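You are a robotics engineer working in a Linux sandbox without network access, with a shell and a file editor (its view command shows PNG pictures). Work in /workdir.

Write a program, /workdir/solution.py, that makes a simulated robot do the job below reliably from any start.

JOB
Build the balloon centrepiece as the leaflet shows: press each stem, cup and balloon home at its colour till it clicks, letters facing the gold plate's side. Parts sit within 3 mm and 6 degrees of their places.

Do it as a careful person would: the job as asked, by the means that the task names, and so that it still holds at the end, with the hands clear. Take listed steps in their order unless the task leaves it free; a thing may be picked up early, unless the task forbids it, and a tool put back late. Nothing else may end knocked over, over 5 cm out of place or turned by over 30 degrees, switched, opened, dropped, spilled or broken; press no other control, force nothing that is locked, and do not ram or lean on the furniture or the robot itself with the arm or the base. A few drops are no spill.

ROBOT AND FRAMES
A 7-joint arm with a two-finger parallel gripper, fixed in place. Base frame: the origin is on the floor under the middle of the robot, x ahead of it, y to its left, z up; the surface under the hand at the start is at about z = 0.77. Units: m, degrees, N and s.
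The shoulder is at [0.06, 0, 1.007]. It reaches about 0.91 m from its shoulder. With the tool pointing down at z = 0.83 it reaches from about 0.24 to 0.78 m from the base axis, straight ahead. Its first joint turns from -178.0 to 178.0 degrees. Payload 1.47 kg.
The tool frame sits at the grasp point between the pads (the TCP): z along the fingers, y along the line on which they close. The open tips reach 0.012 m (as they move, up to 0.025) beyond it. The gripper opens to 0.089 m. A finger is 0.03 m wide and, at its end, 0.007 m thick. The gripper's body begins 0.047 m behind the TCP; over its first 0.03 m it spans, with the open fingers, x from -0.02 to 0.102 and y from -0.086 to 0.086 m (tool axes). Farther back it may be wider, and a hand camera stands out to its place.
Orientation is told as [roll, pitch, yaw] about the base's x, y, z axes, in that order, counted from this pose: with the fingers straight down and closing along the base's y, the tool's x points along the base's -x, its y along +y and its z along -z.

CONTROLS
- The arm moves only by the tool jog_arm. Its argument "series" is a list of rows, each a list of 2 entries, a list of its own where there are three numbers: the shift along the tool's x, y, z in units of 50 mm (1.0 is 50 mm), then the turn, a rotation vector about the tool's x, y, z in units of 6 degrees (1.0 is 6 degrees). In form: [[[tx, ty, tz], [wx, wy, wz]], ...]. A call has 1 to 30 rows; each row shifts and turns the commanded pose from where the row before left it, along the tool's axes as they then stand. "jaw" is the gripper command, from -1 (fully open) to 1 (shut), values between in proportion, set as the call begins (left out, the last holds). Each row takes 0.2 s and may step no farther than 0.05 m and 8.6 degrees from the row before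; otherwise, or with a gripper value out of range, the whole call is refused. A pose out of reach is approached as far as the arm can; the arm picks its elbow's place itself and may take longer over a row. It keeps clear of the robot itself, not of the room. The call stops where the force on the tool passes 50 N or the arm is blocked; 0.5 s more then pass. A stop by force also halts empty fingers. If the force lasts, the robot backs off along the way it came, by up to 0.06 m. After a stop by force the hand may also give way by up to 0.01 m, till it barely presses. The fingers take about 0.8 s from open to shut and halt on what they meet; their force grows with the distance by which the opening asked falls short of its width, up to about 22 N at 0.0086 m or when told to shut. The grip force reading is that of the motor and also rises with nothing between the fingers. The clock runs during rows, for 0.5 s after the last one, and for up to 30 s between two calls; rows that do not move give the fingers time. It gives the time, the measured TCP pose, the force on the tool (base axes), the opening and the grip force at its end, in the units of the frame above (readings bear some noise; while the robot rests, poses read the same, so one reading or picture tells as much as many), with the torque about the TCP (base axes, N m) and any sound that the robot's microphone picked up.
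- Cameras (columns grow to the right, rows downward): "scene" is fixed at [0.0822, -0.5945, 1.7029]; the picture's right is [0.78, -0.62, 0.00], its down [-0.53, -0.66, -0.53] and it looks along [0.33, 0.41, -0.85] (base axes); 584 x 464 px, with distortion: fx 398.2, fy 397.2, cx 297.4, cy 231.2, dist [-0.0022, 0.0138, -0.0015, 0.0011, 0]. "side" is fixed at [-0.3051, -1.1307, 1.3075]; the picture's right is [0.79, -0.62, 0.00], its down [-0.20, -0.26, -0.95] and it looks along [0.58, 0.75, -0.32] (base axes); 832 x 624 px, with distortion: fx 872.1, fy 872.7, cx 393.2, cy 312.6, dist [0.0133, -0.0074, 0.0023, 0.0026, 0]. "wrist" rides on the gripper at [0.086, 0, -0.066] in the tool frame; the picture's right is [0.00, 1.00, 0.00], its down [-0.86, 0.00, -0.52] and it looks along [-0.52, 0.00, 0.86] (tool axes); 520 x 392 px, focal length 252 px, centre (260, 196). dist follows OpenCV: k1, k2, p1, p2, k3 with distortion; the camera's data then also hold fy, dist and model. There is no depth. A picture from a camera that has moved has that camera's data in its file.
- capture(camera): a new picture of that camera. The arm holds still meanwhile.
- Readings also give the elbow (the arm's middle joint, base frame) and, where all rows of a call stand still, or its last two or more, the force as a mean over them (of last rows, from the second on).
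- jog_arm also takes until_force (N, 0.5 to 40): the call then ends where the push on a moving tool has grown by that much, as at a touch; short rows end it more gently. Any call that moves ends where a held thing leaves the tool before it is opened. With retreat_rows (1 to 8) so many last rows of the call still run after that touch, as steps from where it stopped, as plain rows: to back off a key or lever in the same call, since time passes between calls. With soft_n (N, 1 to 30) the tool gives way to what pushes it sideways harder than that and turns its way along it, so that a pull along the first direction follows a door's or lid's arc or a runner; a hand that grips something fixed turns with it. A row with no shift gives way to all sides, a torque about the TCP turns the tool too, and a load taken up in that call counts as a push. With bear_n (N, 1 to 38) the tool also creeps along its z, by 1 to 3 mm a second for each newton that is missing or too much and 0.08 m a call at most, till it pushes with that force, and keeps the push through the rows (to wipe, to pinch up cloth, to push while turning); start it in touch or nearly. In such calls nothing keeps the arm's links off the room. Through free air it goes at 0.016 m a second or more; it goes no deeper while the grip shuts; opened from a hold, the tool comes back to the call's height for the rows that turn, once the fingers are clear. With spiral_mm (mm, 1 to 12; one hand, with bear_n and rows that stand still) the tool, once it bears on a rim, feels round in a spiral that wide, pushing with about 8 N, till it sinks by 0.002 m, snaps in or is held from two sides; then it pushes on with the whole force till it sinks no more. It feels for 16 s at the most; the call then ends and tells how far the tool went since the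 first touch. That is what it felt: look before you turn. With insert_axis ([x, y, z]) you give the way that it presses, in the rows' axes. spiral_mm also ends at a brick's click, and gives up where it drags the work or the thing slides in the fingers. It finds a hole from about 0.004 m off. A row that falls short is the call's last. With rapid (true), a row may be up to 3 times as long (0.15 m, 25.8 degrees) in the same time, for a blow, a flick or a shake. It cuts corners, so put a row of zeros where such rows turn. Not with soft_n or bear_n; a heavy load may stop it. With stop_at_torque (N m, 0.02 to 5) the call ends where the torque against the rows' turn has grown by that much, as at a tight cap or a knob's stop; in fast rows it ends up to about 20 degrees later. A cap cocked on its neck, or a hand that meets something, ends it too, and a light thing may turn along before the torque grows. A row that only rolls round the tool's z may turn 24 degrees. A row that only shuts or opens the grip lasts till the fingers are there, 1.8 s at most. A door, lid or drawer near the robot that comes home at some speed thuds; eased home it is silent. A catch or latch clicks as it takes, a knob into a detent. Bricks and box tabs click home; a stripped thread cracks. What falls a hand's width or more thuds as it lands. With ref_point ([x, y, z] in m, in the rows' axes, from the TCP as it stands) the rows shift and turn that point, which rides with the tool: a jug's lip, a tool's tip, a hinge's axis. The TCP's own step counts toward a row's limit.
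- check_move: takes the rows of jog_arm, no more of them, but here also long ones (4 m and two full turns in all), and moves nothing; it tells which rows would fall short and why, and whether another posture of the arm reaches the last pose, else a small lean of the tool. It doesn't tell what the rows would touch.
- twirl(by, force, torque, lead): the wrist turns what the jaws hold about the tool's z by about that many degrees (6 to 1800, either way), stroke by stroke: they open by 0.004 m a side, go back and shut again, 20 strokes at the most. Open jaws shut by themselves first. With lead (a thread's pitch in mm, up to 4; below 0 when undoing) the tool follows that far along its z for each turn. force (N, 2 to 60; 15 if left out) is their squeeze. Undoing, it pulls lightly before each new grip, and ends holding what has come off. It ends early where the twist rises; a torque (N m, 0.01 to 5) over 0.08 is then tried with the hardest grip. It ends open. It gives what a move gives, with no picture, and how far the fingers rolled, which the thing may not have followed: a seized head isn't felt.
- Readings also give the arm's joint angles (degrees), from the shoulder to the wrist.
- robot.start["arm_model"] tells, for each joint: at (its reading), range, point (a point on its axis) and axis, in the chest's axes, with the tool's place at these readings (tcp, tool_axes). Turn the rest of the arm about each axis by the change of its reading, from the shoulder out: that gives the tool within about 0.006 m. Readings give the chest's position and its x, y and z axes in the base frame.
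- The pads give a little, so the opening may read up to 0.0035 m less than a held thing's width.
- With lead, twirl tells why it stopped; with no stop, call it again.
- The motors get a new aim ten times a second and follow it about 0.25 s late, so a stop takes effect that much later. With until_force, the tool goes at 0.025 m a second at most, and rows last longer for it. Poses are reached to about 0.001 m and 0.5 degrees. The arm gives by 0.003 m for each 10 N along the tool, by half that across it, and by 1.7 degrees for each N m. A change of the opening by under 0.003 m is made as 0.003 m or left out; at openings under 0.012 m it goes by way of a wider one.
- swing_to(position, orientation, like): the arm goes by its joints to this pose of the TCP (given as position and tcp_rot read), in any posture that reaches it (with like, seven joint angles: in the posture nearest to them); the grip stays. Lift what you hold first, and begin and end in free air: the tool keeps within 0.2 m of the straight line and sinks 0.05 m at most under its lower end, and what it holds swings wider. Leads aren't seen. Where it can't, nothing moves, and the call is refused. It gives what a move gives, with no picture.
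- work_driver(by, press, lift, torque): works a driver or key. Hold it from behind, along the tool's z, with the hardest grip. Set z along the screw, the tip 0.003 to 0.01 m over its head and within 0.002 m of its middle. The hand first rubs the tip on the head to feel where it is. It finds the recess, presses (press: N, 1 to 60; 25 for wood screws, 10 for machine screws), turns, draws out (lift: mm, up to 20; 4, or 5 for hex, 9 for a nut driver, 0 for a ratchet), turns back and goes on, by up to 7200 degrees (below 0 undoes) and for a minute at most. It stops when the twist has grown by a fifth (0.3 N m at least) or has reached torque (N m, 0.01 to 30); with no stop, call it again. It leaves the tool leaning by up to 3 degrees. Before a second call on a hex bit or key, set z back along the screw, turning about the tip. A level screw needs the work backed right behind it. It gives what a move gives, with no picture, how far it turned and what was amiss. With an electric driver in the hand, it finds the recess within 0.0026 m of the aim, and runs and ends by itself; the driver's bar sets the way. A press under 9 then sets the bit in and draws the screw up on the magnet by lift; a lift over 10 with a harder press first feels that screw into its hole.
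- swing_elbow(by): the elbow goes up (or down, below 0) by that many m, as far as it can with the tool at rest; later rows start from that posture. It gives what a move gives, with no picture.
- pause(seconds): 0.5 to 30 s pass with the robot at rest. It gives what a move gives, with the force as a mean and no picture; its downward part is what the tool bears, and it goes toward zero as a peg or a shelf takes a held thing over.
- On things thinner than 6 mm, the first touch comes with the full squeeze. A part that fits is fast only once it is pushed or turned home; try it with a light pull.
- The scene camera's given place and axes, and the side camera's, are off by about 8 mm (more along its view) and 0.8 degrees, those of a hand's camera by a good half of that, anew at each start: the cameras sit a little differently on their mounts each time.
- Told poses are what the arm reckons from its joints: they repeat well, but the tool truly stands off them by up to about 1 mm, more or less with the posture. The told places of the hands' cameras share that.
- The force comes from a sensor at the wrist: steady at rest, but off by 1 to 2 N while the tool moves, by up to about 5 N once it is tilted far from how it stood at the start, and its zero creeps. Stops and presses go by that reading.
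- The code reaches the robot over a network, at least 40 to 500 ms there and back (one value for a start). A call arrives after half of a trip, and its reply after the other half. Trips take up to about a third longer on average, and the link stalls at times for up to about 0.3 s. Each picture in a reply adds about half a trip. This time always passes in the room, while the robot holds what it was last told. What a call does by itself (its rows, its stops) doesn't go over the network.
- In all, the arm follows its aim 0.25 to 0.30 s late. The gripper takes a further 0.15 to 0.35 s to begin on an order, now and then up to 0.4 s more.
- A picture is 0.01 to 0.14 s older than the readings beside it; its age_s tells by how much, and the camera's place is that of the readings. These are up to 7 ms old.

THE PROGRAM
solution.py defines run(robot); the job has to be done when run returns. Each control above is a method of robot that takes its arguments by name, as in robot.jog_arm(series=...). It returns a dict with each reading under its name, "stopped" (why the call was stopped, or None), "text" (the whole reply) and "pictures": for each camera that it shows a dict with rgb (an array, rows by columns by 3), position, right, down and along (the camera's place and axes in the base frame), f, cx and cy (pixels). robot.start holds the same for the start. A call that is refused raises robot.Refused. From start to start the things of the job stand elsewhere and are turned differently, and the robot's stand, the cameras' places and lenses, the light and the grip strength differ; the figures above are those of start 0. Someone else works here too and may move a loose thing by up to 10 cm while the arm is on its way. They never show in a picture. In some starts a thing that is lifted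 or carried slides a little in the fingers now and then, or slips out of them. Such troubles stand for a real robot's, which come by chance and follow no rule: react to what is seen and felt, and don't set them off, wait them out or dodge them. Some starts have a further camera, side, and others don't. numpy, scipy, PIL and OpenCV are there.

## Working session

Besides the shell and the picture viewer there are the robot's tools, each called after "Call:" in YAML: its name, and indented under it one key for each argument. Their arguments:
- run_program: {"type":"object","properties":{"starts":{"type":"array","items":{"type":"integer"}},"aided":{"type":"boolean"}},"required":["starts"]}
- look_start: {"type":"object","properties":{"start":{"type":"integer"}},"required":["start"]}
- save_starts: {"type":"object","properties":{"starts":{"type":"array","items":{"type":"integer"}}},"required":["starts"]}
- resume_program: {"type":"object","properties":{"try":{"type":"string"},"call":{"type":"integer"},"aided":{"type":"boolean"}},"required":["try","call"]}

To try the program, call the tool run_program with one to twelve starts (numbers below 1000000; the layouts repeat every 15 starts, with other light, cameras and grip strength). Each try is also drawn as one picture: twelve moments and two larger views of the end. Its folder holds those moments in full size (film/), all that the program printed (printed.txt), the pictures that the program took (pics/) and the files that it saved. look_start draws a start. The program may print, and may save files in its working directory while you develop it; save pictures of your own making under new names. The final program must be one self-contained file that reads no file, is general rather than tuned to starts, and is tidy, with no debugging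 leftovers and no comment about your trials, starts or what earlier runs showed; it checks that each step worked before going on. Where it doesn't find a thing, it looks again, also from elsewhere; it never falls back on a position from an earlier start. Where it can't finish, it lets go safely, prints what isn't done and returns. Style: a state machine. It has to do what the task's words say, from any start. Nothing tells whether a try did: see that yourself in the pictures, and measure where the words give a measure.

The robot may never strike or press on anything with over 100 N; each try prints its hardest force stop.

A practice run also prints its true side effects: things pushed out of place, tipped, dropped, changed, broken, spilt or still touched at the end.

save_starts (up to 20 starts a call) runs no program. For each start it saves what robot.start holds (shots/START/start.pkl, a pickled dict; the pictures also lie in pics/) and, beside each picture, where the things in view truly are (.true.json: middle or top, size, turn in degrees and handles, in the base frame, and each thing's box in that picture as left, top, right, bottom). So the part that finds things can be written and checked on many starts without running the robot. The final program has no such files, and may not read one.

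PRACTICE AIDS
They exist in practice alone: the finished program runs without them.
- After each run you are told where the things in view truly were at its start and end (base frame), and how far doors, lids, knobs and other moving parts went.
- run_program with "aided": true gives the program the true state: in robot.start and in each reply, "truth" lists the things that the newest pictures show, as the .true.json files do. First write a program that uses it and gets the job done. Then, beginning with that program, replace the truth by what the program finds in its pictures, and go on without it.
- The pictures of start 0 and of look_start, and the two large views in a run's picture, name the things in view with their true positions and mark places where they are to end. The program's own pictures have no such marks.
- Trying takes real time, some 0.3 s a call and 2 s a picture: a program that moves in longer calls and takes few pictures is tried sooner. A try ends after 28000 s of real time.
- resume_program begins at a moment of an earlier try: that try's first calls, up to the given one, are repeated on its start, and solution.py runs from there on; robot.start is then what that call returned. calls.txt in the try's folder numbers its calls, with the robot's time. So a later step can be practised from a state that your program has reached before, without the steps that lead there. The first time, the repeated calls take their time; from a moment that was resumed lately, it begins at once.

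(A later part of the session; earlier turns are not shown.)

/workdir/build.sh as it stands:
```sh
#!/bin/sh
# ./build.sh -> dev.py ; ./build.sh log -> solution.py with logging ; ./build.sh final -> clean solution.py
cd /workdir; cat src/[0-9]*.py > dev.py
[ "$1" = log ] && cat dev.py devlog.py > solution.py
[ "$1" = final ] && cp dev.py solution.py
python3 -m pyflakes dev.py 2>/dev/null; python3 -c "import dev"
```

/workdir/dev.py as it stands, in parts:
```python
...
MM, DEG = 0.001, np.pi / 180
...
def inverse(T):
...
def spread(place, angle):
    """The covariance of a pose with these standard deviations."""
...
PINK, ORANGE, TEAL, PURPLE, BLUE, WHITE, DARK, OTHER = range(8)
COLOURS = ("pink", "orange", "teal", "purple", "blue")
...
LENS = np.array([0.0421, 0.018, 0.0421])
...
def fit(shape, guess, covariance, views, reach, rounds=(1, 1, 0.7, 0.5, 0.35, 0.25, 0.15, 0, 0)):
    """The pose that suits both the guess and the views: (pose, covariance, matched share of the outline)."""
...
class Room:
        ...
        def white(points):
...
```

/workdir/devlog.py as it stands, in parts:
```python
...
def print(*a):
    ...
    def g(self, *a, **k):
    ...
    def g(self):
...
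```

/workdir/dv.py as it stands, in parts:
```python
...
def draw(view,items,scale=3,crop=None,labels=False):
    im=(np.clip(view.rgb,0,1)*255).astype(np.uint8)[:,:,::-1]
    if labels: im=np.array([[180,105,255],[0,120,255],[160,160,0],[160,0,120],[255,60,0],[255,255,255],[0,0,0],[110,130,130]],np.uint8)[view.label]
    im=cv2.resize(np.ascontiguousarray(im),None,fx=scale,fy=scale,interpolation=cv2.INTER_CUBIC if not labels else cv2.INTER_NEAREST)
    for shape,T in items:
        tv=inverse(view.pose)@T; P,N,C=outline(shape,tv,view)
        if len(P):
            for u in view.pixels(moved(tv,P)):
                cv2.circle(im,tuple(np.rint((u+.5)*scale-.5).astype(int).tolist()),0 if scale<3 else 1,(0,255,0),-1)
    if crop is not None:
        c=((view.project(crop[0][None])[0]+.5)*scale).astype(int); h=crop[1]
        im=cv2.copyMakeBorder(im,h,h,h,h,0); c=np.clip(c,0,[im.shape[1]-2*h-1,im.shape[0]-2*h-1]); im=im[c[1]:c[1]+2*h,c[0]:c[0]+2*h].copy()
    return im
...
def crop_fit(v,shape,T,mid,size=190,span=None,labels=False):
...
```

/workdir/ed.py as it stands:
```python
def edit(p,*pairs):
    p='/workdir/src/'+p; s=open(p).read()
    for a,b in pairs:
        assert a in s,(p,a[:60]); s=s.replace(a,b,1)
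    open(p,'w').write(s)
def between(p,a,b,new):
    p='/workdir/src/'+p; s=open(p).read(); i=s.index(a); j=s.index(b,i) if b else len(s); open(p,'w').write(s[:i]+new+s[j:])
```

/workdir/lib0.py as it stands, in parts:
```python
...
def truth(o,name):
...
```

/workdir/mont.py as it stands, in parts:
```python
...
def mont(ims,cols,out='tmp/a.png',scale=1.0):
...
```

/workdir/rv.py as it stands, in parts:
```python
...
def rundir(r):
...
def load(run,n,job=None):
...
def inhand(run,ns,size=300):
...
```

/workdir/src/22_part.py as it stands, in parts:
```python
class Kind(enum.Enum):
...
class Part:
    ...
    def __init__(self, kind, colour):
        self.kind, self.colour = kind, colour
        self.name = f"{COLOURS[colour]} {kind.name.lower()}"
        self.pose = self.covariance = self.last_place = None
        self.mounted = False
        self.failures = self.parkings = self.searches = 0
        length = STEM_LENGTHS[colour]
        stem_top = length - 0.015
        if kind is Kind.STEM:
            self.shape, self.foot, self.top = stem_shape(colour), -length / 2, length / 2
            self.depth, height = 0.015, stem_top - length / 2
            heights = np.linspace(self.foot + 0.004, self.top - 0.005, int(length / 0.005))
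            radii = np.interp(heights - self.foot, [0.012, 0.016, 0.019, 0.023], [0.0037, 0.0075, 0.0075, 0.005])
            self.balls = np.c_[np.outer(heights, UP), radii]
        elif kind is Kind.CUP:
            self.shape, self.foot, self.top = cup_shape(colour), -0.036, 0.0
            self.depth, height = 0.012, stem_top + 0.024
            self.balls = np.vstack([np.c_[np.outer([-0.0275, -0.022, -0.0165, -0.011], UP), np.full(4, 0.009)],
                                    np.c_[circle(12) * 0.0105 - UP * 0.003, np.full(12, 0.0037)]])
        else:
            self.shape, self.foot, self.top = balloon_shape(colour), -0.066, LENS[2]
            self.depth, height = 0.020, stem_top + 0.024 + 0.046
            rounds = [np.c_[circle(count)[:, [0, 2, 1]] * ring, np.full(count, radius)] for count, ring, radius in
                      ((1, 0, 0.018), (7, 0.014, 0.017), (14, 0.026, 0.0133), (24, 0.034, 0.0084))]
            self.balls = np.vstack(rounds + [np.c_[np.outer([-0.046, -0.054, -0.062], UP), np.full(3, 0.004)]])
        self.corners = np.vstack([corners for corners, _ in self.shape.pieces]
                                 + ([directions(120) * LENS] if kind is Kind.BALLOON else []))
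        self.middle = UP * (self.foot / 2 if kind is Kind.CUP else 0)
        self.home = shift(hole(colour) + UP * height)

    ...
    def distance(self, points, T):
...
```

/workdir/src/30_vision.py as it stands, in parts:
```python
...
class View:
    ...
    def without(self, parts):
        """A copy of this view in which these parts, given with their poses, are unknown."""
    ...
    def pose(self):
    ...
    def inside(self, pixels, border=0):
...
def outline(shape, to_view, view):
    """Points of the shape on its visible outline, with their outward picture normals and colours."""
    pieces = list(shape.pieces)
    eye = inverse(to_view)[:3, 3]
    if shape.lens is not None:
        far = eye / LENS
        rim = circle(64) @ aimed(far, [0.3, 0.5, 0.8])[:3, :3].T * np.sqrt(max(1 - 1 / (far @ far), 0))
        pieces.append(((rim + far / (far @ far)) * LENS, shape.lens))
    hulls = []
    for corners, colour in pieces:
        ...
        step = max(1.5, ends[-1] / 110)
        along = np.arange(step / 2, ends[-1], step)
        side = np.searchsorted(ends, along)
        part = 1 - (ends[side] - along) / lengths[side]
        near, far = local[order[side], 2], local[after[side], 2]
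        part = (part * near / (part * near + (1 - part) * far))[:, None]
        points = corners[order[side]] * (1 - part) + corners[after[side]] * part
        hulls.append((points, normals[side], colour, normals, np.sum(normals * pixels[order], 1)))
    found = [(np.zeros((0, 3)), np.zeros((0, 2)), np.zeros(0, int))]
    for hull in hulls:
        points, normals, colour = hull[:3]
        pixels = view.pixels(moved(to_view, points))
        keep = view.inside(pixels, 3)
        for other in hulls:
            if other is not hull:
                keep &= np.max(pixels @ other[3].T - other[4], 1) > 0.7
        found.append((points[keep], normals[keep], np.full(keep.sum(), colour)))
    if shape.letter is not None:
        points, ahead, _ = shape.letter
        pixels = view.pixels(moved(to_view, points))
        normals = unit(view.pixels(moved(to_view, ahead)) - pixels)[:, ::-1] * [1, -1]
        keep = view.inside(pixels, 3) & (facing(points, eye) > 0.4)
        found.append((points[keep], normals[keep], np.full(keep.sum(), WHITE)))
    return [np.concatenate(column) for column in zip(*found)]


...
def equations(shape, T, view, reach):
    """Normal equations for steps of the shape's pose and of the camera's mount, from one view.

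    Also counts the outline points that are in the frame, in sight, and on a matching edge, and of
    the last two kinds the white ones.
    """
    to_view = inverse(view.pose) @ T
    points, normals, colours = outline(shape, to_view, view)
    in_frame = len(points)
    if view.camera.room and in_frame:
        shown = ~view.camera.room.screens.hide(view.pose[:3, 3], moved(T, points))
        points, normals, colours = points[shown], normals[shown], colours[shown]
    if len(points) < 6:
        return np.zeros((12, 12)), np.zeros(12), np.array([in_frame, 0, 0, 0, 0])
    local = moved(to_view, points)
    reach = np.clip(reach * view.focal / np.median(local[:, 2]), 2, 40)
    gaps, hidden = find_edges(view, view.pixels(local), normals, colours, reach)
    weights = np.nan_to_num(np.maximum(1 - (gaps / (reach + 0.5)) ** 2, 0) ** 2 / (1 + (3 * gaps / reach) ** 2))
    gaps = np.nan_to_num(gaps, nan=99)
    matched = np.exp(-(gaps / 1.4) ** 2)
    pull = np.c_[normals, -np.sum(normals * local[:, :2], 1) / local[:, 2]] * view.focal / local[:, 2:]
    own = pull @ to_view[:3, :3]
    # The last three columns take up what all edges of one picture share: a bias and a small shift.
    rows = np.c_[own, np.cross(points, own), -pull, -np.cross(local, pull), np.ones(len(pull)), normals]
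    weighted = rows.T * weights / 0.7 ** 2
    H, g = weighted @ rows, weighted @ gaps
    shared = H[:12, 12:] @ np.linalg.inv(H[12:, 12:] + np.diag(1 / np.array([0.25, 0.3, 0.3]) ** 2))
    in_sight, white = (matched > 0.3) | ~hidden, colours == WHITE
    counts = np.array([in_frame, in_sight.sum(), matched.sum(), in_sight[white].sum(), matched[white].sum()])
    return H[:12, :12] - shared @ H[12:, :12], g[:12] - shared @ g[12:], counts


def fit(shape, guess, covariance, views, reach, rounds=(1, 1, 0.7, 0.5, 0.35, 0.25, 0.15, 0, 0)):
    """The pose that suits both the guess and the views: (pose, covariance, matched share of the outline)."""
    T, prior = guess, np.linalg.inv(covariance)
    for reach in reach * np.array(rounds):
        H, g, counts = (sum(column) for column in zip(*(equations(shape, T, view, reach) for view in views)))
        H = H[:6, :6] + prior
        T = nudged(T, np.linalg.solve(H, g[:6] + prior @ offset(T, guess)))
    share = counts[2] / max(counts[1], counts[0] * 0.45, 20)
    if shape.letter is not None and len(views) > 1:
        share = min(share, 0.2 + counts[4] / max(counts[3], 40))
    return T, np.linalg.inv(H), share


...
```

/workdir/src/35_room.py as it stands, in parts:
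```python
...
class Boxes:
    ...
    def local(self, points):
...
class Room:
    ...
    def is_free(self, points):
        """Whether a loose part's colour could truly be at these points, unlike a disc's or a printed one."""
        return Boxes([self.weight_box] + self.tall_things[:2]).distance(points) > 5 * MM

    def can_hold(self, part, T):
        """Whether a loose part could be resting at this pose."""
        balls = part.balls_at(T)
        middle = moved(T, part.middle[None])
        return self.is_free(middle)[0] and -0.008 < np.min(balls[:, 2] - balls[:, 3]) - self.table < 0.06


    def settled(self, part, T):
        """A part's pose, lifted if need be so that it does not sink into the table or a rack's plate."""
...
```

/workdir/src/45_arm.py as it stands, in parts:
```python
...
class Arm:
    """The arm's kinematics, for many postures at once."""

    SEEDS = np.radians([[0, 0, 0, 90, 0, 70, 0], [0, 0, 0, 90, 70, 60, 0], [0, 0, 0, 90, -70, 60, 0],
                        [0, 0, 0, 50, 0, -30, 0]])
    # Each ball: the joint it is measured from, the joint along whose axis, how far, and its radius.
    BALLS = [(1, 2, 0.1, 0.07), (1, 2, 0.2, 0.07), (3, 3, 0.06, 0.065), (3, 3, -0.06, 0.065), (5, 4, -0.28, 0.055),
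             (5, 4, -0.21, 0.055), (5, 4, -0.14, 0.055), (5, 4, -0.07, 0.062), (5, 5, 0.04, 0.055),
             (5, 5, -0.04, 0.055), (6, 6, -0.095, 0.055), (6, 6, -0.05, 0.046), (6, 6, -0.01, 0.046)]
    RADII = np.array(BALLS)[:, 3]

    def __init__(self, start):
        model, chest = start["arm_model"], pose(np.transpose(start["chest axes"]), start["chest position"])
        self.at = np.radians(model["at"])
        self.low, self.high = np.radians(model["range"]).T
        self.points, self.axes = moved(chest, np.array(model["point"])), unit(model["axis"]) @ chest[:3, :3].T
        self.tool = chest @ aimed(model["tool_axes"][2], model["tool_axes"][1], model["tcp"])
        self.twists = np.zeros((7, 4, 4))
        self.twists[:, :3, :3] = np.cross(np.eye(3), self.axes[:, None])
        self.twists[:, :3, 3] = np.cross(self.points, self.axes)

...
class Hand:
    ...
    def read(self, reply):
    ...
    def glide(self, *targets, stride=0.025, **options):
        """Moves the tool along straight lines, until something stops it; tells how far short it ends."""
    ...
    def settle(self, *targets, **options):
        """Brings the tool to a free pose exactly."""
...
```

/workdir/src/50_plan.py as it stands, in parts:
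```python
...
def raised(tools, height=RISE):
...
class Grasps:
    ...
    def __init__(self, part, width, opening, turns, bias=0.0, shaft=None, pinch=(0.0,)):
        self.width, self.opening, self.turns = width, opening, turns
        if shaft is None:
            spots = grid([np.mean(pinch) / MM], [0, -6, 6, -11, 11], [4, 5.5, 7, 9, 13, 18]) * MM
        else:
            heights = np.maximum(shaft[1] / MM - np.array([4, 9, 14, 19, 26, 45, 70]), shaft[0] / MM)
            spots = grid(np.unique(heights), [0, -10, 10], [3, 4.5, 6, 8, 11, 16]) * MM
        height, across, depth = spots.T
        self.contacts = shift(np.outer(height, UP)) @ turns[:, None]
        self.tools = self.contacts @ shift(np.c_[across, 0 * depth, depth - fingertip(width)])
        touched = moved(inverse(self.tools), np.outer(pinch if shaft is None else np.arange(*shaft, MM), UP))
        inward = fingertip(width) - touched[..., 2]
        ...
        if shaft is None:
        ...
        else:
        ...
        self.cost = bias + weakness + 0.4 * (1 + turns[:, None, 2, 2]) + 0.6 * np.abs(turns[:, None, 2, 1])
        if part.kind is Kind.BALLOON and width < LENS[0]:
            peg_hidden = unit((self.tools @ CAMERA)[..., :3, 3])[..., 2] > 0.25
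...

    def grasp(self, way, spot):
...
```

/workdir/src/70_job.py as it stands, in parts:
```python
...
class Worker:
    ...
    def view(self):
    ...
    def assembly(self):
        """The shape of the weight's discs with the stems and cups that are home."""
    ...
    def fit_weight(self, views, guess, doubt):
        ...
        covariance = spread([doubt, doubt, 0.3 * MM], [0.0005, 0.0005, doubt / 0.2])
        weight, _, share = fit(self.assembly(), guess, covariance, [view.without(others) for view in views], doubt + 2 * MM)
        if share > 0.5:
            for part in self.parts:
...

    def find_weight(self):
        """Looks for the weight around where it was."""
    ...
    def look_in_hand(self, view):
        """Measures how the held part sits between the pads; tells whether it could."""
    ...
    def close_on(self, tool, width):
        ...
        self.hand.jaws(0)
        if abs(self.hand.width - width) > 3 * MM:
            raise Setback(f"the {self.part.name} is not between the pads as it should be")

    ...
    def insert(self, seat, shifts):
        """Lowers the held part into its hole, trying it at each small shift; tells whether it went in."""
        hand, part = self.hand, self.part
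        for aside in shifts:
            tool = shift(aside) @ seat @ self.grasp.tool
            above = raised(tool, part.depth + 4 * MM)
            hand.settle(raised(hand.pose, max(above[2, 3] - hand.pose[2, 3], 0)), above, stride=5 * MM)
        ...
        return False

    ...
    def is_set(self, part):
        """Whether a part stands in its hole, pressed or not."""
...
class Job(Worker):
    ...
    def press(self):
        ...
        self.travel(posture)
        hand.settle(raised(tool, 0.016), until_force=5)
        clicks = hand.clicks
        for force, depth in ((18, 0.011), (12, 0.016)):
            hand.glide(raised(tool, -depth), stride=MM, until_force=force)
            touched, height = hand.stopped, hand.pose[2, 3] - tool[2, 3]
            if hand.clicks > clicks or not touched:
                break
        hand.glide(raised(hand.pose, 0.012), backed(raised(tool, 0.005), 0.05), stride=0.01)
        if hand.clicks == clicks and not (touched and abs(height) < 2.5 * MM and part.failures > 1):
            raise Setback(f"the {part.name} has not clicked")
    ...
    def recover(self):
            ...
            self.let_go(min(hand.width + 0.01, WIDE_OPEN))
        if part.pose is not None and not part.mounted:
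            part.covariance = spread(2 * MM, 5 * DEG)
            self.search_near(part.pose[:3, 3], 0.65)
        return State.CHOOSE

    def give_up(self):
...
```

```bash
cd /workdir && awk '/move [a-z]* balloon/{p=1} p' runs/015_start1/log.txt | grep -v -E "glide.* 5 $|^   v[0-9]|CHOOSE|swing off" | sed -E 's/  +/ /g; s/ at \[.*//; s/stopped in row/STOP/; s/: the force.*//' | cut -c1-150 | head -190
```

```text
 move pink balloon direct=True c0.4 w84 phi0 psi0 pick0 cam- parttilt0
PICK pink balloon t806 cpu40
 jaws 88.9 -> 88.8 F[ 0.1 0. -0.8]
 recheck pink balloon False 0.58 err[0.2 0.6 0.1] tilt 0.2/0
 recheck pink balloon True 0.80 err[-0. 0.6 0.3] tilt 0.5/0
 jaws 88.9 -> 88.8 F[ 0.1 -0.1 -0.6]
 glide c358 miss[-0.3 -0.6 0.2] F[ 0. 0. -0.7] w88.8 4 
 jaws 0.0 -> 83.7 F[ 0.2 -0.1 -0.5]
 glide c360 miss[-0.1 0.1 0.2] F[ 0. 0. -0.7] w83.7 
SEAT pink balloon t850 cpu41
 inhand [0.6, 0.56, 0.57, 0.56, 0.34, 0.29, 0.45, 0.44, 0.43, 0.24, 0.24] shift[ 1.4 -0.6 0.3] turn[-0.1 -0.4 -0. ] before err[-0.3 0.2 0.1] tilt 0.1/
 weight True share 0.83
 glide c364 miss[-0.9 -0.3 0. ] F[-0.1 0.1 -0.7] w83.7 
 glide c365 miss[0.7 0. 0.1] F[ 0.1 -0.3 -0.4] w83.7 
 glide c366 miss[1. 0.5 3.4] F[ 0.3 -0.2 0. ] w83.7 3 STOP 26
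 jaws 88.9 -> 88.8 F[ 0.1 -0.3 -0.5]
 glide c368 miss[-0. 0.5 -0.1] F[ 0.1 -0.3 -0.7] w88.8 
ALIGN pink balloon t870 cpu41
 weight True share 0.94
 set pink balloon 0.80 off[-0.1 -1. 1.8] yaw -0.7 err[-1.2 -0.3 1.2] tilt 1.6/0
PRESS pink balloon t875 cpu41
 jaws 0.0 -> 0.0 F[-0.2 0.2 -0.6]
 heard snap
 glide c375 miss[2.5 0.1 9. ] F[-0.6 -0.1 15.6] w0.0 18 
 glide c376 miss[-0.4 -0.2 -1.1] F[ 0. 0.1 -0.6] w0.0 
## pink balloon is home
 move blue balloon direct=True c0.1 w36 phi30 psi0 pick30 cam- parttilt1
PICK blue balloon t893 cpu43
 jaws 48.0 -> 47.9 F[ 0.1 0.1 -0.7]
 recheck blue balloon True 0.69 err[ 0.2 -0.4 -0.3] tilt 0.0/0
 glide c382 miss[-0.3 0.1 0.6] F[ 0.3 -0.1 -0.8] w47.9 4 
 jaws 0.0 -> 35.6 F[ 0.3 -0.1 -0.6]
 glide c384 miss[ 0.4 0.1 -0. ] F[ 0.3 -0.1 -1. ] w35.6 
SEAT blue balloon t913 cpu43
 inhand [0.25, 0.31, 0.38, 0.31, 0.47, 0.32, 0.31, 0.27, 0.23, 0.36, 0.3] shift[0. 0. 0.] turn[0. 0. 0.] before err[ 0.2 1.1 -0.8] tilt 0.1/0 after er
 weight True share 0.79
 glide c388 miss[-0.3 0. -0.2] F[ 0. 0. -0.8] w35.6 
 glide c389 miss[-0.5 0.4 3. ] F[ 0.3 0.2 -0.2] w35.6 3 STOP 26
 jaws 48.0 -> 48.4 F[ 0.2 -0.1 -0.9]
 glide c391 miss[-0.1 0.4 0.1] F[ 0.1 0.1 -0.9] w48.4 
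ALIGN blue balloon t932 cpu44
 jaws 88.9 -> 88.5 F[ 0. 0. -0.9]
 weight True share 0.87
 set blue balloon 0.87 off[ 0.8 -0.6 1.4] yaw -0.7 err[-0.2 0. 0.9] tilt 0.5/0
PRESS blue balloon t939 cpu44
 jaws 0.0 -> 0.0 F[ 0.4 0. -0.7]
 heard snap
 glide c400 miss[ 1.6 -0.8 9.1] F[ 0. 0.2 13.6] w0.0 18 
 glide c401 miss[ 0.1 0.1 -0.7] F[ 0.3 -0.1 -0.7] w0.0 
## blue balloon is home
 move purple balloon direct=True c2.7 w84 phi64 psi-30 pick49 cam- parttilt89
PICK purple balloon t958 cpu47
 jaws 88.9 -> 88.5 F[ 0.4 -0.1 -0.8]
 recheck purple balloon True 0.88 err[1.4 0.7 1.9] tilt 86.8/88
 glide c409 miss[ 0.2 -0.2 0.6] F[ 0.8 0. -1.4] w88.5 4 
 jaws 0.0 -> 83.7 F[ 0.9 0. -1.3]
 glide c411 miss[-0.8 0.3 -0.2] F[ 0.7 0. -1.6] w83.7 
SEAT purple balloon t988 cpu47
 inhand [0.47, 0.47, 0.46, 0.46, 0.46, 0.33, 0.45, 0.45, 0.23, 0.45, 0.14] shift[0. 0. 0.] turn[0. 0. 0.] before err[-2.4 -0.4 -0.4] tilt 0.1/1 after 
 weight True share 0.78
 glide c416 miss[-0.3 -0.5 -0.1] F[ 0.6 0.2 -0.6] w83.7 
 glide c417 miss[-0.9 -0.1 3. ] F[ 0.1 -0.1 0.6] w83.7 3 STOP 29
 jaws 88.9 -> 88.8 F[ 0.7 0.2 -0.7]
 glide c419 miss[ 0.4 0.5 -0. ] F[ 0.6 0.3 -0.7] w88.8 
ALIGN purple balloon t1011 cpu48
 weight True share 0.89
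 set purple balloon 0.88 off[ 0.1 -0.5 2.3] yaw 0.8 err[-0.8 -0.6 1.2] tilt 0.8/0
PRESS purple balloon t1014 cpu48
 jaws 0.0 -> 0.0 F[ 0.7 -0.1 -0.8]
 heard snap
 glide c427 miss[ 1.6 -0.8 9.4] F[-0.1 -0.1 13.3] w0.0 18 
 glide c428 miss[ 0.2 0.2 -1.5] F[ 0.4 -0.1 -1.2] w0.0 
## purple balloon is home
 move orange balloon direct=False c2.9 w84 phi105 psi0 pick8 cam+ parttilt97
PICK orange balloon t1036 cpu49
 jaws 88.9 -> 88.8 F[ 0.5 -0.1 -1.4]
 recheck orange balloon True 0.85 err[ 0.2 -1.1 1.4] tilt 95.1/96
 glide c434 miss[ 0.1 0.9 -0.3] F[ 0.4 0.2 -1.4] w88.8 4 
 jaws 0.0 -> 83.7 F[0.5 0. 0.6]
 glide c436 miss[ 0.7 -0.4 -1. ] F[ 0.3 0. -1.6] w83.7 
PARK orange balloon t1056 cpu49
 inhand [0.6, 0.62, 0.61, 0.63, 0.61, 0.44, 0.63, 0.62, 0.44, 0.61, 0.42] shift[ 0.3 -0. 1. ] turn[ 0.6 -0.2 0.1] before err[ 0.9 -0.5 1.4] tilt 95.2/
 glide c440 miss[ 0.7 -0.6 1.8] F[ 0.4 0.3 -1.3] w83.7 3 STOP 25
 jaws 88.9 -> 88.8 F[ 0.5 0.1 -1.5]
 glide c442 miss[-0.3 0.5 0.6] F[ 0.6 0.1 -1.7] w88.8 
 recheck orange balloon True 0.79 err[-0. 0.3 0.9] tilt 89.7/90
 move orange balloon direct=True c1.5 w84 phi60 psi-45 pick45 cam- parttilt90
PICK orange balloon t1091 cpu53
 jaws 88.9 -> 88.8 F[ 0.5 0.4 -1.3]
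 recheck orange balloon True 0.88 err[-0.3 -0.6 2. ] tilt 89.3/90
 glide c459 miss[ 0.3 -0.9 -0.3] F[ 0.3 0.4 -1.3] w88.8 4 
 jaws 0.0 -> 81.2 F[-0.5 -0.1 1.8]
## pick: the orange balloon is not between the pads as it should be
RECOVER orange balloon t1108 cpu53
 jaws 88.9 -> 88.8 F[ 0.3 0.4 -1.3]
 glide c462 miss[-1. 0.7 0.9] F[ 0.5 0.4 -1.4] w88.8 
 swing REFUSED [ -84.9 -6.4 -9.4 155.2 58.1 73.1 -120.7] [-64.5 -45.4 -9.2 169.5 38. 51.9 -36.4]
 swing REFUSED [-72.2 -26.2 -11.6 162.5 47.2 61.6 -77.7] [-64.5 -45.4 -9.2 169.5 38. 51.9 -36.4]
 swing REFUSED [-72.2 -26.2 -11.6 162.5 47.2 61.6 -77.7] [-69.6 -35.6 -9.3 165.9 43. 57.2 -57.5]
 swing REFUSED [-70.8 -30.6 -10.4 164. 44.9 59.5 -67.5] [-69.6 -35.6 -9.3 165.9 43. 57.2 -57.5]
 glide c467 miss[-0.2 0.3 0.2] F[ 0.4 0.4 -1.2] w88.8 
 swing REFUSED [-77.8 -35.7 -1.1 165.9 47.5 60.1 -60.7] [-64.5 -45.4 -9.2 169.5 38. 51.9 -36.4]
 swing REFUSED [-77.8 -35.7 -1.1 165.9 47.5 60.1 -60.7] [-67. -40.5 -9.3 167.7 40.5 54.5 -47. ]
 glide c468 miss[-0.1 -0.5 0.3] F[ 0.3 0.4 -1.2] w88.8 
 swing REFUSED [-82.2 -39.5 5.3 166.4 49.2 61.4 -53.7] [-64.5 -45.4 -9.2 169.5 38. 51.9 -36.4]
 glide c469 miss[0.4 0.2 0.1] F[ 0.6 0.4 -1.3] w88.8 
 recheck orange balloon True 0.81 err[-0.2 1. 1. ] tilt 89.6/90
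 move orange balloon direct=True c1.6 w84 phi60 psi-45 pick45 cam- parttilt90
PICK orange balloon t1139 cpu54
 jaws 88.9 -> 88.8 F[ 0.5 0.2 -1.5]
 recheck orange balloon True 0.89 err[-0.4 0.1 1.8] tilt 89.3/90
 glide c484 miss[1.1 0. 0.5] F[ 0.4 0.2 -1.4] w88.8 4 
 jaws 0.0 -> 81.2 F[ 0.4 0.3 -1.4]
## pick: the orange balloon is not between the pads as it should be
RECOVER orange balloon t1159 cpu54
 jaws 88.9 -> 88.8 F[ 0.4 0.4 -1.5]
 glide c487 miss[-0.5 -0.3 -0.2] F[ 0.7 0.3 -1.4] w88.8 
 recheck orange balloon True 0.80 err[-0. 0.4 0.9] tilt 89.5/90
 move orange balloon direct=True c1.7 w84 phi52 psi-30 pick44 cam- parttilt90
PICK orange balloon t1182 cpu56
 jaws 88.9 -> 88.8 F[ 0.6 0.3 -1.7]
 recheck orange balloon True 0.90 err[-0.4 0.3 1.8] tilt 89.2/90
 glide c505 miss[0.2 0.5 0.2] F[ 0.7 0.2 -1.3] w88.8 4 
 jaws 0.0 -> 83.7 F[0.3 1. 1.7]
 glide c507 miss[-0.4 0.2 -0.6] F[ 0.7 0.2 -1.3] w83.7 
SEAT orange balloon t1203 cpu56
 inhand [0.45, 0.43, 0.4, 0.4, 0.36, 0.36, 0.41, 0.46, 0.4, 0.35, 0.32] shift[0. 0. 0.] turn[0. 0. 0.] before err[ 2.2 -0.3 1.1] tilt 0.1/1 after err[
 weight True share 0.83
 glide c512 miss[-0.9 0. 0.1] F[ 1.1 -0.1 -1.9] w83.7 
 glide c513 miss[0.5 0.6 0. ] F[ 1. 0. -1.9] w83.7 
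 glide c514 miss[ 0.8 -0.4 4.7] F[ 1.1 -0.1 -0.9] w83.7 3 STOP 25
 jaws 88.9 -> 88.8 F[ 0.8 0.2 -1.9]
 glide c516 miss[-0.7 0.1 -0.1] F[ 0.8 0.1 -2.1] w88.8 
ALIGN orange balloon t1225 cpu57
 weight True share 0.89
 set orange balloon 0.82 off[-0.7 -1. 2.2] yaw -0.3 err[0.3 0.3 1.2] tilt 0.9/0
PRESS orange balloon t1229 cpu57
 jaws 0.0 -> 0.0 F[ 0.5 0.3 -1.4]
 glide c524 miss[ 2.7 -0.7 9.9] F[ 0.3 -0.2 12.6] w0.0 18 
 glide c525 miss[ 0.3 -0.1 -0.2] F[ 0.7 0.1 -1.8] w0.0 
## press: the orange balloon has not clicked
RECOVER orange balloon t1249 cpu57
 jaws 88.9 -> 88.8 F[ 0.6 0.1 -1.8]
 recheck orange balloon True 0.80 err[ 0.1 0.4 -0.3] tilt 0.7/0
ALIGN orange balloon t1262 cpu57
 weight True share 0.90
 set orange balloon 0.82 off[-0.5 -0.7 2.5] yaw 0.2 err[-0.5 0. 1.5] tilt 1.1/0
PRESS orange balloon t1264 cpu58
 jaws 0.0 -> 0.0 F[ 0.5 0.2 -1.6]
 glide c541 miss[ 2. -0.5 9.7] F[ 0.2 -0.1 12.7] w0.0 18 
 glide c542 miss[-0.7 0. 0.7] F[ 0.7 0. -1.7] w0.0 
## press: the orange balloon has not clicked
RECOVER orange balloon t1284 cpu58
 jaws 88.9 -> 88.8 F[ 0.7 0.1 -1.7]
 recheck orange balloon True 0.79 err[ 0.2 0.2 -0.4] tilt 0.7/0
ALIGN orange balloon t1299 cpu58
 weight True share 0.90
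 set orange balloon 0.82 off[-0.3 -0.4 2.4] yaw 0.6 err[-0.1 -0.1 1.3] tilt 1.4/0
PRESS orange balloon t1301 cpu58
 jaws 0.0 -> 0.0 F[ 0.5 0.4 -1.6]
 heard snap
 glide c559 miss[ 2.2 -0.2 9.8] F[-0.3 0.1 -0.5] w0.0 18 STOP 30
 glide c560 miss[ 0.1 0.2 -0.7] F[ 0.7 -0.1 -1.7] w0.0 
## orange balloon is home
 move teal balloon direct=False c4.4 w84 phi111 psi-45 pick29 cam- parttilt91
PICK teal balloon t1321 cpu59
 jaws 88.9 -> 88.8 F[ 0.7 0. -1.9]
 recheck teal balloon True 0.81 err[-0.6 -0.2 0.5] tilt 90.6/90
 glide c569 miss[ 0.2 -0.4 -0.4] F[ 1.1 0.3 -1.6] w88.8 4 
 jaws 0.0 -> 80.9 F[ 1. 0.1 -1.4]
## pick: the teal balloon is not between the pads as it should be
RECOVER teal balloon t1345 cpu59
 jaws 88.9 -> 88.8 F[ 0.9 0.1 -1.7]
 glide c572 miss[-0.3 -0.2 -0.3] F[ 0.6 0. -1.5] w88.8 
 recheck teal balloon True 0.84 err[-0.5 0.3 1.3] tilt 89.9/90
 move teal balloon direct=False c4.5 w84 phi104 psi-60 pick31 cam- parttilt90
PICK teal balloon t1367 cpu60
 jaws 88.9 -> 88.8 F[ 1.1 0.3 -1.3]
 recheck teal balloon True 0.85 err[-0.7 0. 0.1] tilt 90.2/90
 glide c592 miss[ 0.8 -0.6 -0.4] F[ 0.9 0.1 -1.3] w88.8 4 
 jaws 0.0 -> 83.7 F[1.1 0.2 0.4]
 glide c594 miss[ 0.3 1.1 -0.2] F[ 0.9 0.1 -1.4] w83.7 
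PARK teal balloon t1394 cpu60
 inhand [0.39, 0.23, 0.44, 0.42, 0.23, 0.19, 0.22, 0.24, 0.28, 0.02, 0.23] shift[0. 0. 0.] turn[0. 0. 0.] before err[-1.4 0.1 0.9] tilt 90.2/90 after 
 glide c601 miss[-0. -0.2 1. ] F[ 1.2 0.2 -1.2] w83.2 3 
 jaws 88.9 -> 88.8 F[ 1.3 0.1 -1.2]
 glide c603 miss[-0.5 0.4 0.3] F[ 1.2 0.1 -1.3] w88.8 
 recheck teal balloon True 0.85 err[0.3 0.5 0.6] tilt 89.2/90
 move teal balloon direct=True c1.6 w84 phi30 psi0 pick59 cam- parttilt89
PICK teal balloon t1441 cpu65
```

```bash
cd /workdir && grep -B1 inhand runs/015_start1/log.txt | grep -v '^--' | paste - - | sed -E 's/  +/ /g; s/\[(0\.[0-9]*)[^]]*\] shift/\1 shift/' | cut -c1-190; grep REFUSED runs/015_start0/log.txt;  grep REFUSED runs/015_start1/log.txt | tail -3
```

```text
 v019 c64	 inhand 0.64 shift[-0.3 0.2 -0.1] turn[ 0.1 1.2 -0. ] before err[-1.3 -0.3 -1.8] tilt 0.0/0 after err[-0.9 -0.2 -1.7] tilt 1.2/0
 v021 c88	 inhand 0.35 shift[0. 0. 0.] turn[0. 0. 0.] before err[ 0.6 0. -0.5] tilt 0.1/0 after err[ 0.6 0. -0.5] tilt 0.1/0
 v024 c95	 inhand 0.36 shift[0. 0. 0.] turn[0. 0. 0.] before err[ 0.3 0.3 -0.6] tilt 0.2/0 after err[ 0.3 0.3 -0.6] tilt 0.2/0
 v025 c118	 inhand 0.35 shift[0. 0. 0.] turn[0. 0. 0.] before err[ 0.3 0.4 -1. ] tilt 0.2/0 after err[ 0.3 0.4 -1. ] tilt 0.2/0
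 v027 c140	 inhand 0.35 shift[0. 0. 0.] turn[0. 0. 0.] before err[ 0. -0.1 -1.1] tilt 0.1/0 after err[ 0. -0.1 -1.1] tilt 0.1/0
 v029 c161	 inhand 0.44 shift[0. 0. 0.] turn[0. 0. 0.] before err[-0.3 0.3 -0.4] tilt 0.3/0 after err[-0.3 0.3 -0.4] tilt 0.3/0
 v031 c183	 inhand 0.59 shift[ 0.4 -0. 0.8] turn[ 0. -1.1 -0. ] before err[0.8 0.7 0.9] tilt 95.5/95 after err[1.3 0.8 0.3] tilt 94.4/95
 v037 c212	 inhand 0.36 shift[0. 0. 0.] turn[0. 0. 0.] before err[1.1 0.4 0.5] tilt 0.1/0 after err[1.1 0.4 0.5] tilt 0.1/0
 v039 c235	 inhand 0.73 shift[-1.6 -0. 0. ] turn[ 0.3 0.6 -0.2] before err[-0.4 0. -0.7] tilt 0.2/0 after err[ 0.5 1. -0.7] tilt 0.6/0
 v041 c257	 inhand 0.61 shift[-0.1 0.2 -0.1] turn[-0. 0.3 -0.6] before err[0.3 0.9 0.1] tilt 0.1/0 after err[0.4 0.7 0.2] tilt 0.3/0
 v043 c281	 inhand 0.81 shift[-1.3 0.3 0.4] turn[-0.3 0.9 -0. ] before err[ 0.4 -0.3 0.4] tilt 0.1/0 after err[0.8 0.7 0. ] tilt 1.0/0
 v045 c306	 inhand 0.81 shift[-0.2 0.4 -0.1] turn[-0.8 1. 0.1] before err[ 0.2 -0.7 -0.8] tilt 0.2/1 after err[ 0.5 -0.2 -0.7] tilt 1.5/1
 v047 c329	 inhand 0.94 shift[-0.2 0.2 -0.1] turn[ 1. -0. -0.9] before err[ 0.2 1.2 -0. ] tilt 0.1/1 after err[0.5 1.3 0.1] tilt 1.0/1
 v053 c363	 inhand 0.6 shift[ 1.4 -0.6 0.3] turn[-0.1 -0.4 -0. ] before err[-0.3 0.2 0.1] tilt 0.1/1 after err[ 1. 0.9 -0.3] tilt 0.3/1
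 v056 c387	 inhand 0.25 shift[0. 0. 0.] turn[0. 0. 0.] before err[ 0.2 1.1 -0.8] tilt 0.1/0 after err[ 0.2 1.1 -0.8] tilt 0.1/0
 v059 c415	 inhand 0.47 shift[0. 0. 0.] turn[0. 0. 0.] before err[-2.4 -0.4 -0.4] tilt 0.1/1 after err[-2.4 -0.4 -0.4] tilt 0.1/1
 v062 c437	 inhand 0.6 shift[ 0.3 -0. 1. ] turn[ 0.6 -0.2 0.1] before err[ 0.9 -0.5 1.4] tilt 95.2/96 after err[ 1. -1. 0.5] tilt 95.4/96
 v078 c511	 inhand 0.45 shift[0. 0. 0.] turn[0. 0. 0.] before err[ 2.2 -0.3 1.1] tilt 0.1/1 after err[ 2.2 -0.3 1.1] tilt 0.1/1
 v096 c595	 inhand 0.39 shift[0. 0. 0.] turn[0. 0. 0.] before err[-1.4 0.1 0.9] tilt 90.2/90 after err[-1.4 0.1 0.9] tilt 90.2/90
 v102 c628	 inhand 0.73 shift[ 0.3 -0.5 1.2] turn[0.6 0.6 0. ] before err[ 1.7 -0.3 1. ] tilt 0.2/2 after err[ 1.4 0.3 -0.2] tilt 0.9/2
   swing REFUSED [-21.2  -9.8  31.1 146.7 -18.6   4.6 122. ] [-52.7  16.4  -5.2 141.9 -70.3 -62.5  22.1]
   swing REFUSED [-77.8 -35.7  -1.1 165.9  47.5  60.1 -60.7] [-64.5 -45.4  -9.2 169.5  38.   51.9 -36.4]
   swing REFUSED [-77.8 -35.7  -1.1 165.9  47.5  60.1 -60.7] [-67.  -40.5  -9.3 167.7  40.5  54.5 -47. ]
   swing REFUSED [-82.2 -39.5   5.3 166.4  49.2  61.4 -53.7] [-64.5 -45.4  -9.2 169.5  38.   51.9 -36.4]
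```

```bash
cd /workdir && python3 -c "
from rv import *
inhand('015_start1',[39,41,53,56,59,96],260)"; python3 mont.py 3 1 runs/015_start1/v0{21,41,56}.pkl; cp tmp/a.png tmp/b.png; python3 -c "
from rv import *
inhand('015_start1',[39,41,53,56,59,96],260)"
```

```text
(no output)
```

View /workdir/tmp/a.png

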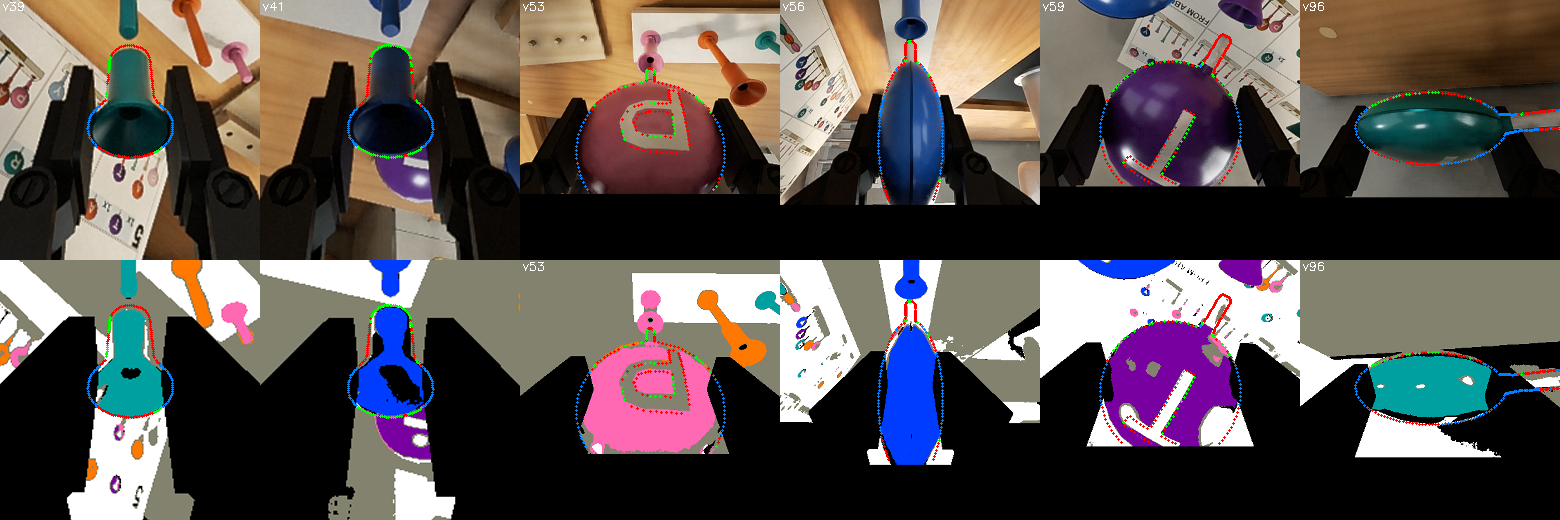

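```bash
cd /workdir && python3 - <<'E'
from ed import *
edit('30_vision.py',
('''    """Points of the shape on its visible outline, with their outward picture normals and colours."""''',
 '''    """Points on the shape's visible outline, their outward picture normals, their colours, and which are on white."""'''),
("np.zeros((0, 2)), np.zeros(0, int))]","np.zeros((0, 2)), np.zeros(0, int), np.zeros(0, bool))]"),
("np.full(keep.sum(), colour)))","np.full(keep.sum(), colour), np.full(keep.sum(), colour == WHITE)))"),
("- pixels)[:, ::-1] * [1, -1]\n        keep = view.inside(pixels, 3) & (facing","- pixels)[:, ::-1] * [-1, 1]\n        keep = view.inside(pixels, 3) & (facing"),
("np.full(keep.sum(), WHITE)))","np.full(keep.sum(), shape.lens), np.full(keep.sum(), True)))"),
("    points, normals, colours = outline(shape, to_view, view)\n","    points, normals, colours, white = outline(shape, to_view, view)\n"),
("        points, normals, colours = points[shown], normals[shown], colours[shown]\n","        points, normals, colours, white = points[shown], normals[shown], colours[shown], white[shown]\n"),
("""    reach = np.clip(reach * view.focal / np.median(local[:, 2]), 2, 40)
""","""    scale = view.focal / np.median(local[:, 2])
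    blur = max(1, 0.7 * MM * scale)
    reach = np.clip(reach * scale, 2 * blur, 40)
"""),
("np.exp(-(gaps / 1.4) ** 2)","np.exp(-(gaps / (1.4 * blur)) ** 2)"),
("weights / 0.7 ** 2","weights / (0.7 * blur) ** 2"),
("np.diag(1 / np.array([0.25, 0.3, 0.3]) ** 2))","np.diag(1 / (np.array([0.25, 0.3, 0.3]) * blur) ** 2))"),
("    in_sight, white = (matched > 0.3) | ~hidden, colours == WHITE\n","    in_sight = (matched > 0.3) | ~hidden\n"))
edit('35_room.py',
("""        return Boxes([self.weight_box] + self.tall_things[:2]).distance(points) > 5 * MM
""","""        return Boxes([self.weight_box] + self.tall_things[:2]).distance(points) > 3 * MM
"""),
("""- self.table < 0.06


""","""- self.table < 0.06

"""))
edit('45_arm.py',
("""        self.low, self.high = np.radians(model["range"]).T
""","""        self.low, self.high = np.radians(model["range"]).T
        self.high[3] = min(self.high[3], self.TIGHTEST_ELBOW)
"""),
("""    RADII = np.array(BALLS)[:, 3]
""","""    RADII = np.array(BALLS)[:, 3]
    TIGHTEST_ELBOW = 166 * DEG
"""))
edit('50_plan.py',
("""        if part.kind is Kind.BALLOON and width < LENS[0]:""","""        if part.kind is Kind.BALLOON and width < LENS[0]:"""))
edit('70_job.py',
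("        if abs(self.hand.width - width) > 3 * MM:","        if abs(self.hand.width - width) > 2 * MM + 0.04 * width:"),
("""        clicks = hand.clicks
        for force, depth in ((18, 0.011), (12, 0.016)):
            hand.glide(raised(tool, -depth), stride=MM, until_force=force)
            touched, height = hand.stopped, hand.pose[2, 3] - tool[2, 3]
            if hand.clicks > clicks or not touched:
                break
""","""        for force, depth in ((18, 0.017), (30, 0.028)):
            hand.glide(raised(tool, -depth), stride=MM, until_force=force)
            height = hand.pose[2, 3] - tool[2, 3]
            if hand.clicks > part.clicks or height < -6 * MM:
                break
"""),
("        hand.settle(raised(tool, 0.016), until_force=5)","        hand.settle(raised(tool, 0.012), until_force=5)"),
("        if hand.clicks == clicks and not (touched and abs(height) < 2.5 * MM and part.failures > 1):",
 "        if hand.clicks == part.clicks and not (abs(height) < 3 * MM and part.failures > 1):"),
("""        hand, part = self.hand, self.part
        for attempt in range(4):
""","""        hand, part = self.hand, self.part
        part.clicks = hand.clicks
        for attempt in range(4):
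"""),
("""        if part.pose is not None and not part.mounted:
            part.covariance = spread(2 * MM, 5 * DEG)
""","""        if part.pose is not None and not part.mounted:
            if self.is_set(part):
                self.find_weight()
            part.covariance = spread(2 * MM, 5 * DEG)
"""))
edit('22_part.py',("self.failures = self.parkings = self.searches = 0","self.failures = self.parkings = self.searches = self.clicks = 0"))
E
sed -i 's/P,N,C=outline/P,N,C,_=outline/g' dv.py; ./build.sh log; cat > tmp/t31.py <<'E'
import sys; sys.path.insert(0,'/workdir')
from rv import *
import re
run=rundir(sys.argv[1]); L=open(run+'/log.txt').read()
for n in re.findall(r'v(\d+) c\d+\n  inhand',L):
    j,v=load(run,int(n)); g=j.grasp; T0=j.hand.pose@inverse(g.tool); sh=[]
    f0=dev.fit
    def f(*a,**k):
        r=f0(*a,**k); sh.append(round(float(r[2]),2)); return r
    dev.fit=f; j.look_in_hand(v); dev.fit=f0
    NM={Kind.STEM: 'balloon stem', Kind.CUP: 'balloon cup', Kind.BALLOON: 'foil balloon'}; OFF={Kind.STEM: 0, Kind.CUP: .018, Kind.BALLOON: .012}
    p=j.part; t=v.truth.get(f'{COLOURS[p.colour]} {NM[p.kind]}'); T=j.hand.pose@inverse(j.grasp.tool)
    e=lambda T:t and f"{np.round((T[:3,3]-T[:3,2]*OFF[p.kind]-t['centre'])*1e3,1)} {np.degrees(np.arccos(min(1,T[2,2]))):.1f}"
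    print(n,p.name,sh[:1],max(sh),e(T0),'->',e(T),t and t['tilt'])
E
python3 tmp/t31.py 015_start1
```

```text
019 teal stem [0.65] 0.66 [-1.3 -0.3 -1.8] 0.0 -> [-0.9 -0.1 -1.7] 1.2 0
021 pink stem [0.35] 0.38 [ 0.6  0.  -0.5] 0.1 -> [ 0.6  0.  -0.5] 0.1 0
024 pink stem [0.37] 0.42 [ 0.3  0.3 -0.6] 0.2 -> [ 0.3  0.3 -0.6] 0.2 0
025 pink stem [0.32] 0.4 [ 0.3  0.4 -1. ] 0.2 -> [ 0.3  0.4 -1. ] 0.2 0
027 purple stem [0.35] 0.35 [ 0.  -0.1 -1.1] 0.1 -> [ 0.  -0.1 -1.1] 0.1 0
029 orange stem [0.47] 0.48 [-0.3  0.3 -0.4] 0.3 -> [-0.3  0.3 -0.4] 0.3 0
031 blue stem [0.63] 0.64 [0.8 0.7 0.9] 95.5 -> [1.5 0.9 0.3] 94.1 95
037 blue stem [0.37] 0.52 [1.1 0.4 0.5] 0.1 -> [1.1 0.4 0.5] 0.1 0
039 teal cup [0.79] 0.82 [-0.4  0.  -0.7] 0.2 -> [ 0.3  0.7 -0.4] 0.5 0
041 blue cup [0.64] 0.67 [0.3 0.9 0.1] 0.1 -> [0.4 0.7 0.2] 0.7 0
043 orange cup [0.84] 0.86 [ 0.4 -0.3  0.4] 0.1 -> [0.5 0.2 0.6] 0.8 0
045 purple cup [0.86] 0.86 [ 0.2 -0.7 -0.8] 0.2 -> [ 0.3 -0.1 -0.4] 1.4 1
047 pink cup [0.94] 0.94 [ 0.2  1.2 -0. ] 0.1 -> [0.4 1.2 0.2] 0.6 1
053 pink balloon [0.82] 0.82 [-0.3  0.2  0.1] 0.1 -> [ 0.5  0.7 -0.5] 0.6 1
056 blue balloon [0.29] 0.52 [ 0.2  1.1 -0.8] 0.1 -> [ 0.2  1.1 -0.8] 0.1 0
059 purple balloon [0.55] 0.57 [-2.4 -0.4 -0.4] 0.1 -> [-1.3 -0.6 -0.8] 3.0 1
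062 orange balloon [0.77] 0.78 [ 0.9 -0.5  1.4] 95.2 -> [ 1.  -0.2 -0.3] 94.4 96
078 orange balloon [0.79] 0.8 [ 2.2 -0.3  1.1] 0.1 -> [ 0.6  0.3 -0.5] 2.2 1
096 teal balloon [0.38] 0.61 [-1.4  0.1  0.9] 90.2 -> [-1.4  0.1  0.9] 90.2 90
102 teal balloon [0.84] 0.86 [ 1.7 -0.3  1. ] 0.2 -> [ 0.1 -0.2 -0.1] 0.7 2
```

```bash
cd /workdir && python3 - <<'E'
from rv import *
ims=[]
for run,n in (('015_start1',56),('015_start1',96),('015_start0',63)):
    j,v=load(run,n); T=j.hand.pose@inverse(j.grasp.tool)
    T,_,s=fit(j.part.shape,T,spread(2*MM,2*DEG),[v],3*MM)
    v.rgb=v.rgb**0.6
    ims.append(crop_fit(v,j.part.shape,T,T[:3,3],520,0.06)); print(s)
mont(ims,3)
E
grep -A22 "SEAT pink stem" runs/015_start1/log.txt | cut -c1-130 | grep -v glide
```

```text
0.2847924487794365
0.34900293603762433
0.5894869308245946
SEAT pink stem t187 cpu23
   v021 c88
  inhand [0.35, 0.34, 0.34, 0.24, 0.35, 0.27, 0.28, 0.29, 0.21, 0.05, 0.35] shift[0. 0. 0.] turn[0. 0. 0.] before err[ 0.6  0.  -0
  weight False share 0.47 at [ 454.7 -116.6  803.5] yaw -81.2 ([0.454, -0.117, 0.787], -81.0)
   v022 c91
   v023 c93
  weight True share 0.92 at [ 454.7 -117.1  803.6] yaw -81.3 ([0.454, -0.117, 0.787], -81.0)
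   v024 c95
  inhand [0.36, 0.36, 0.4, 0.42, 0.36, 0.24, 0.21, 0.38, 0.21, 0.06, 0.22] shift[0. 0. 0.] turn[0. 0. 0.] before err[ 0.3  0.3 -0.
  weight True share 0.56 at [ 454.5 -117.   803.7] yaw -81.3 ([0.454, -0.117, 0.787], -81.0)
```

View /workdir/tmp/a.png

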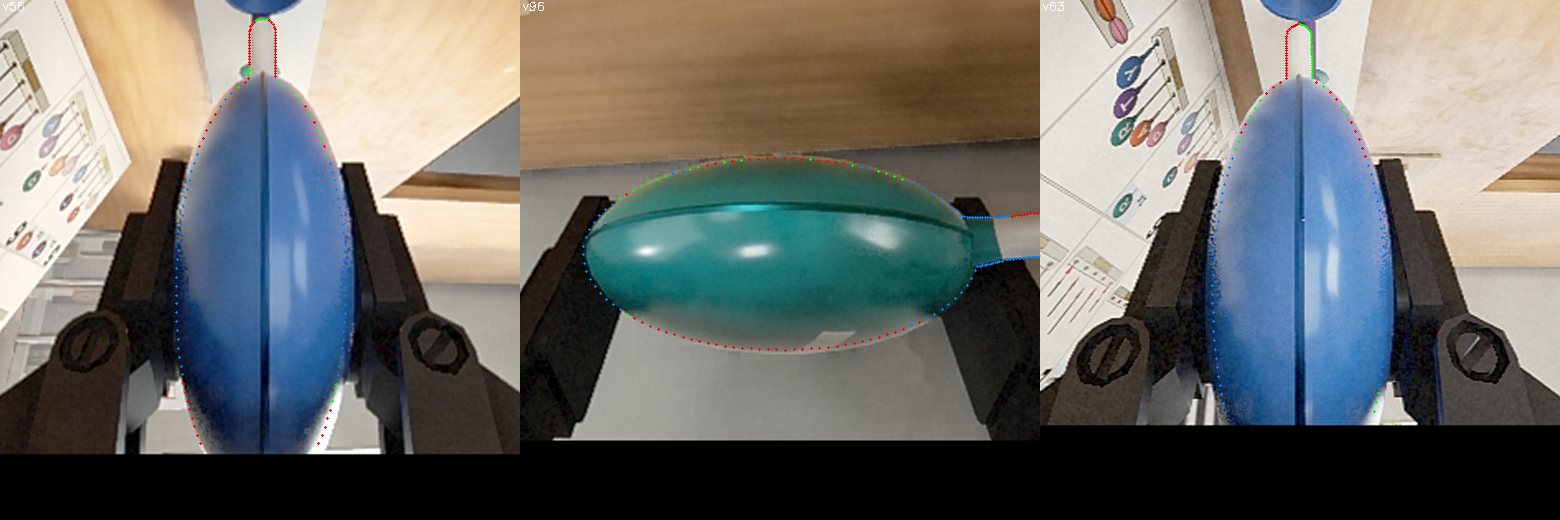

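```bash
cd /workdir && python3 - <<'E'
from ed import *
edit('30_vision.py',
('''def fit(shape, guess, covariance, views, reach, rounds=(1, 1, 0.7, 0.5, 0.35, 0.25, 0.15, 0, 0)):
    """The pose that suits both the guess and the views: (pose, covariance, matched share of the outline)."""
''','''def fit(shape, guess, covariance, views, reach, rounds=(1, 1, 0.7, 0.5, 0.35, 0.25, 0.15, 0, 0), shown=0.45):
    """The pose that suits both the guess and the views: (pose, covariance, matched share of the outline).

    Hidden stretches of the outline do not count against the share, so long as a part of it is shown.
    """
'''),
("counts[0] * 0.45, 20)","counts[0] * shown, 20)"))
edit('70_job.py',
("""        weight, _, share = fit(self.assembly(), guess, covariance, [view.without(others) for view in views], doubt + 2 * MM)
""","""        views = [view.without(others) for view in views]
        weight, _, share = fit(self.assembly(), guess, covariance, views, doubt + 2 * MM, shown=0.2)
"""))
E
./build.sh log
```

```text
(no output)
```

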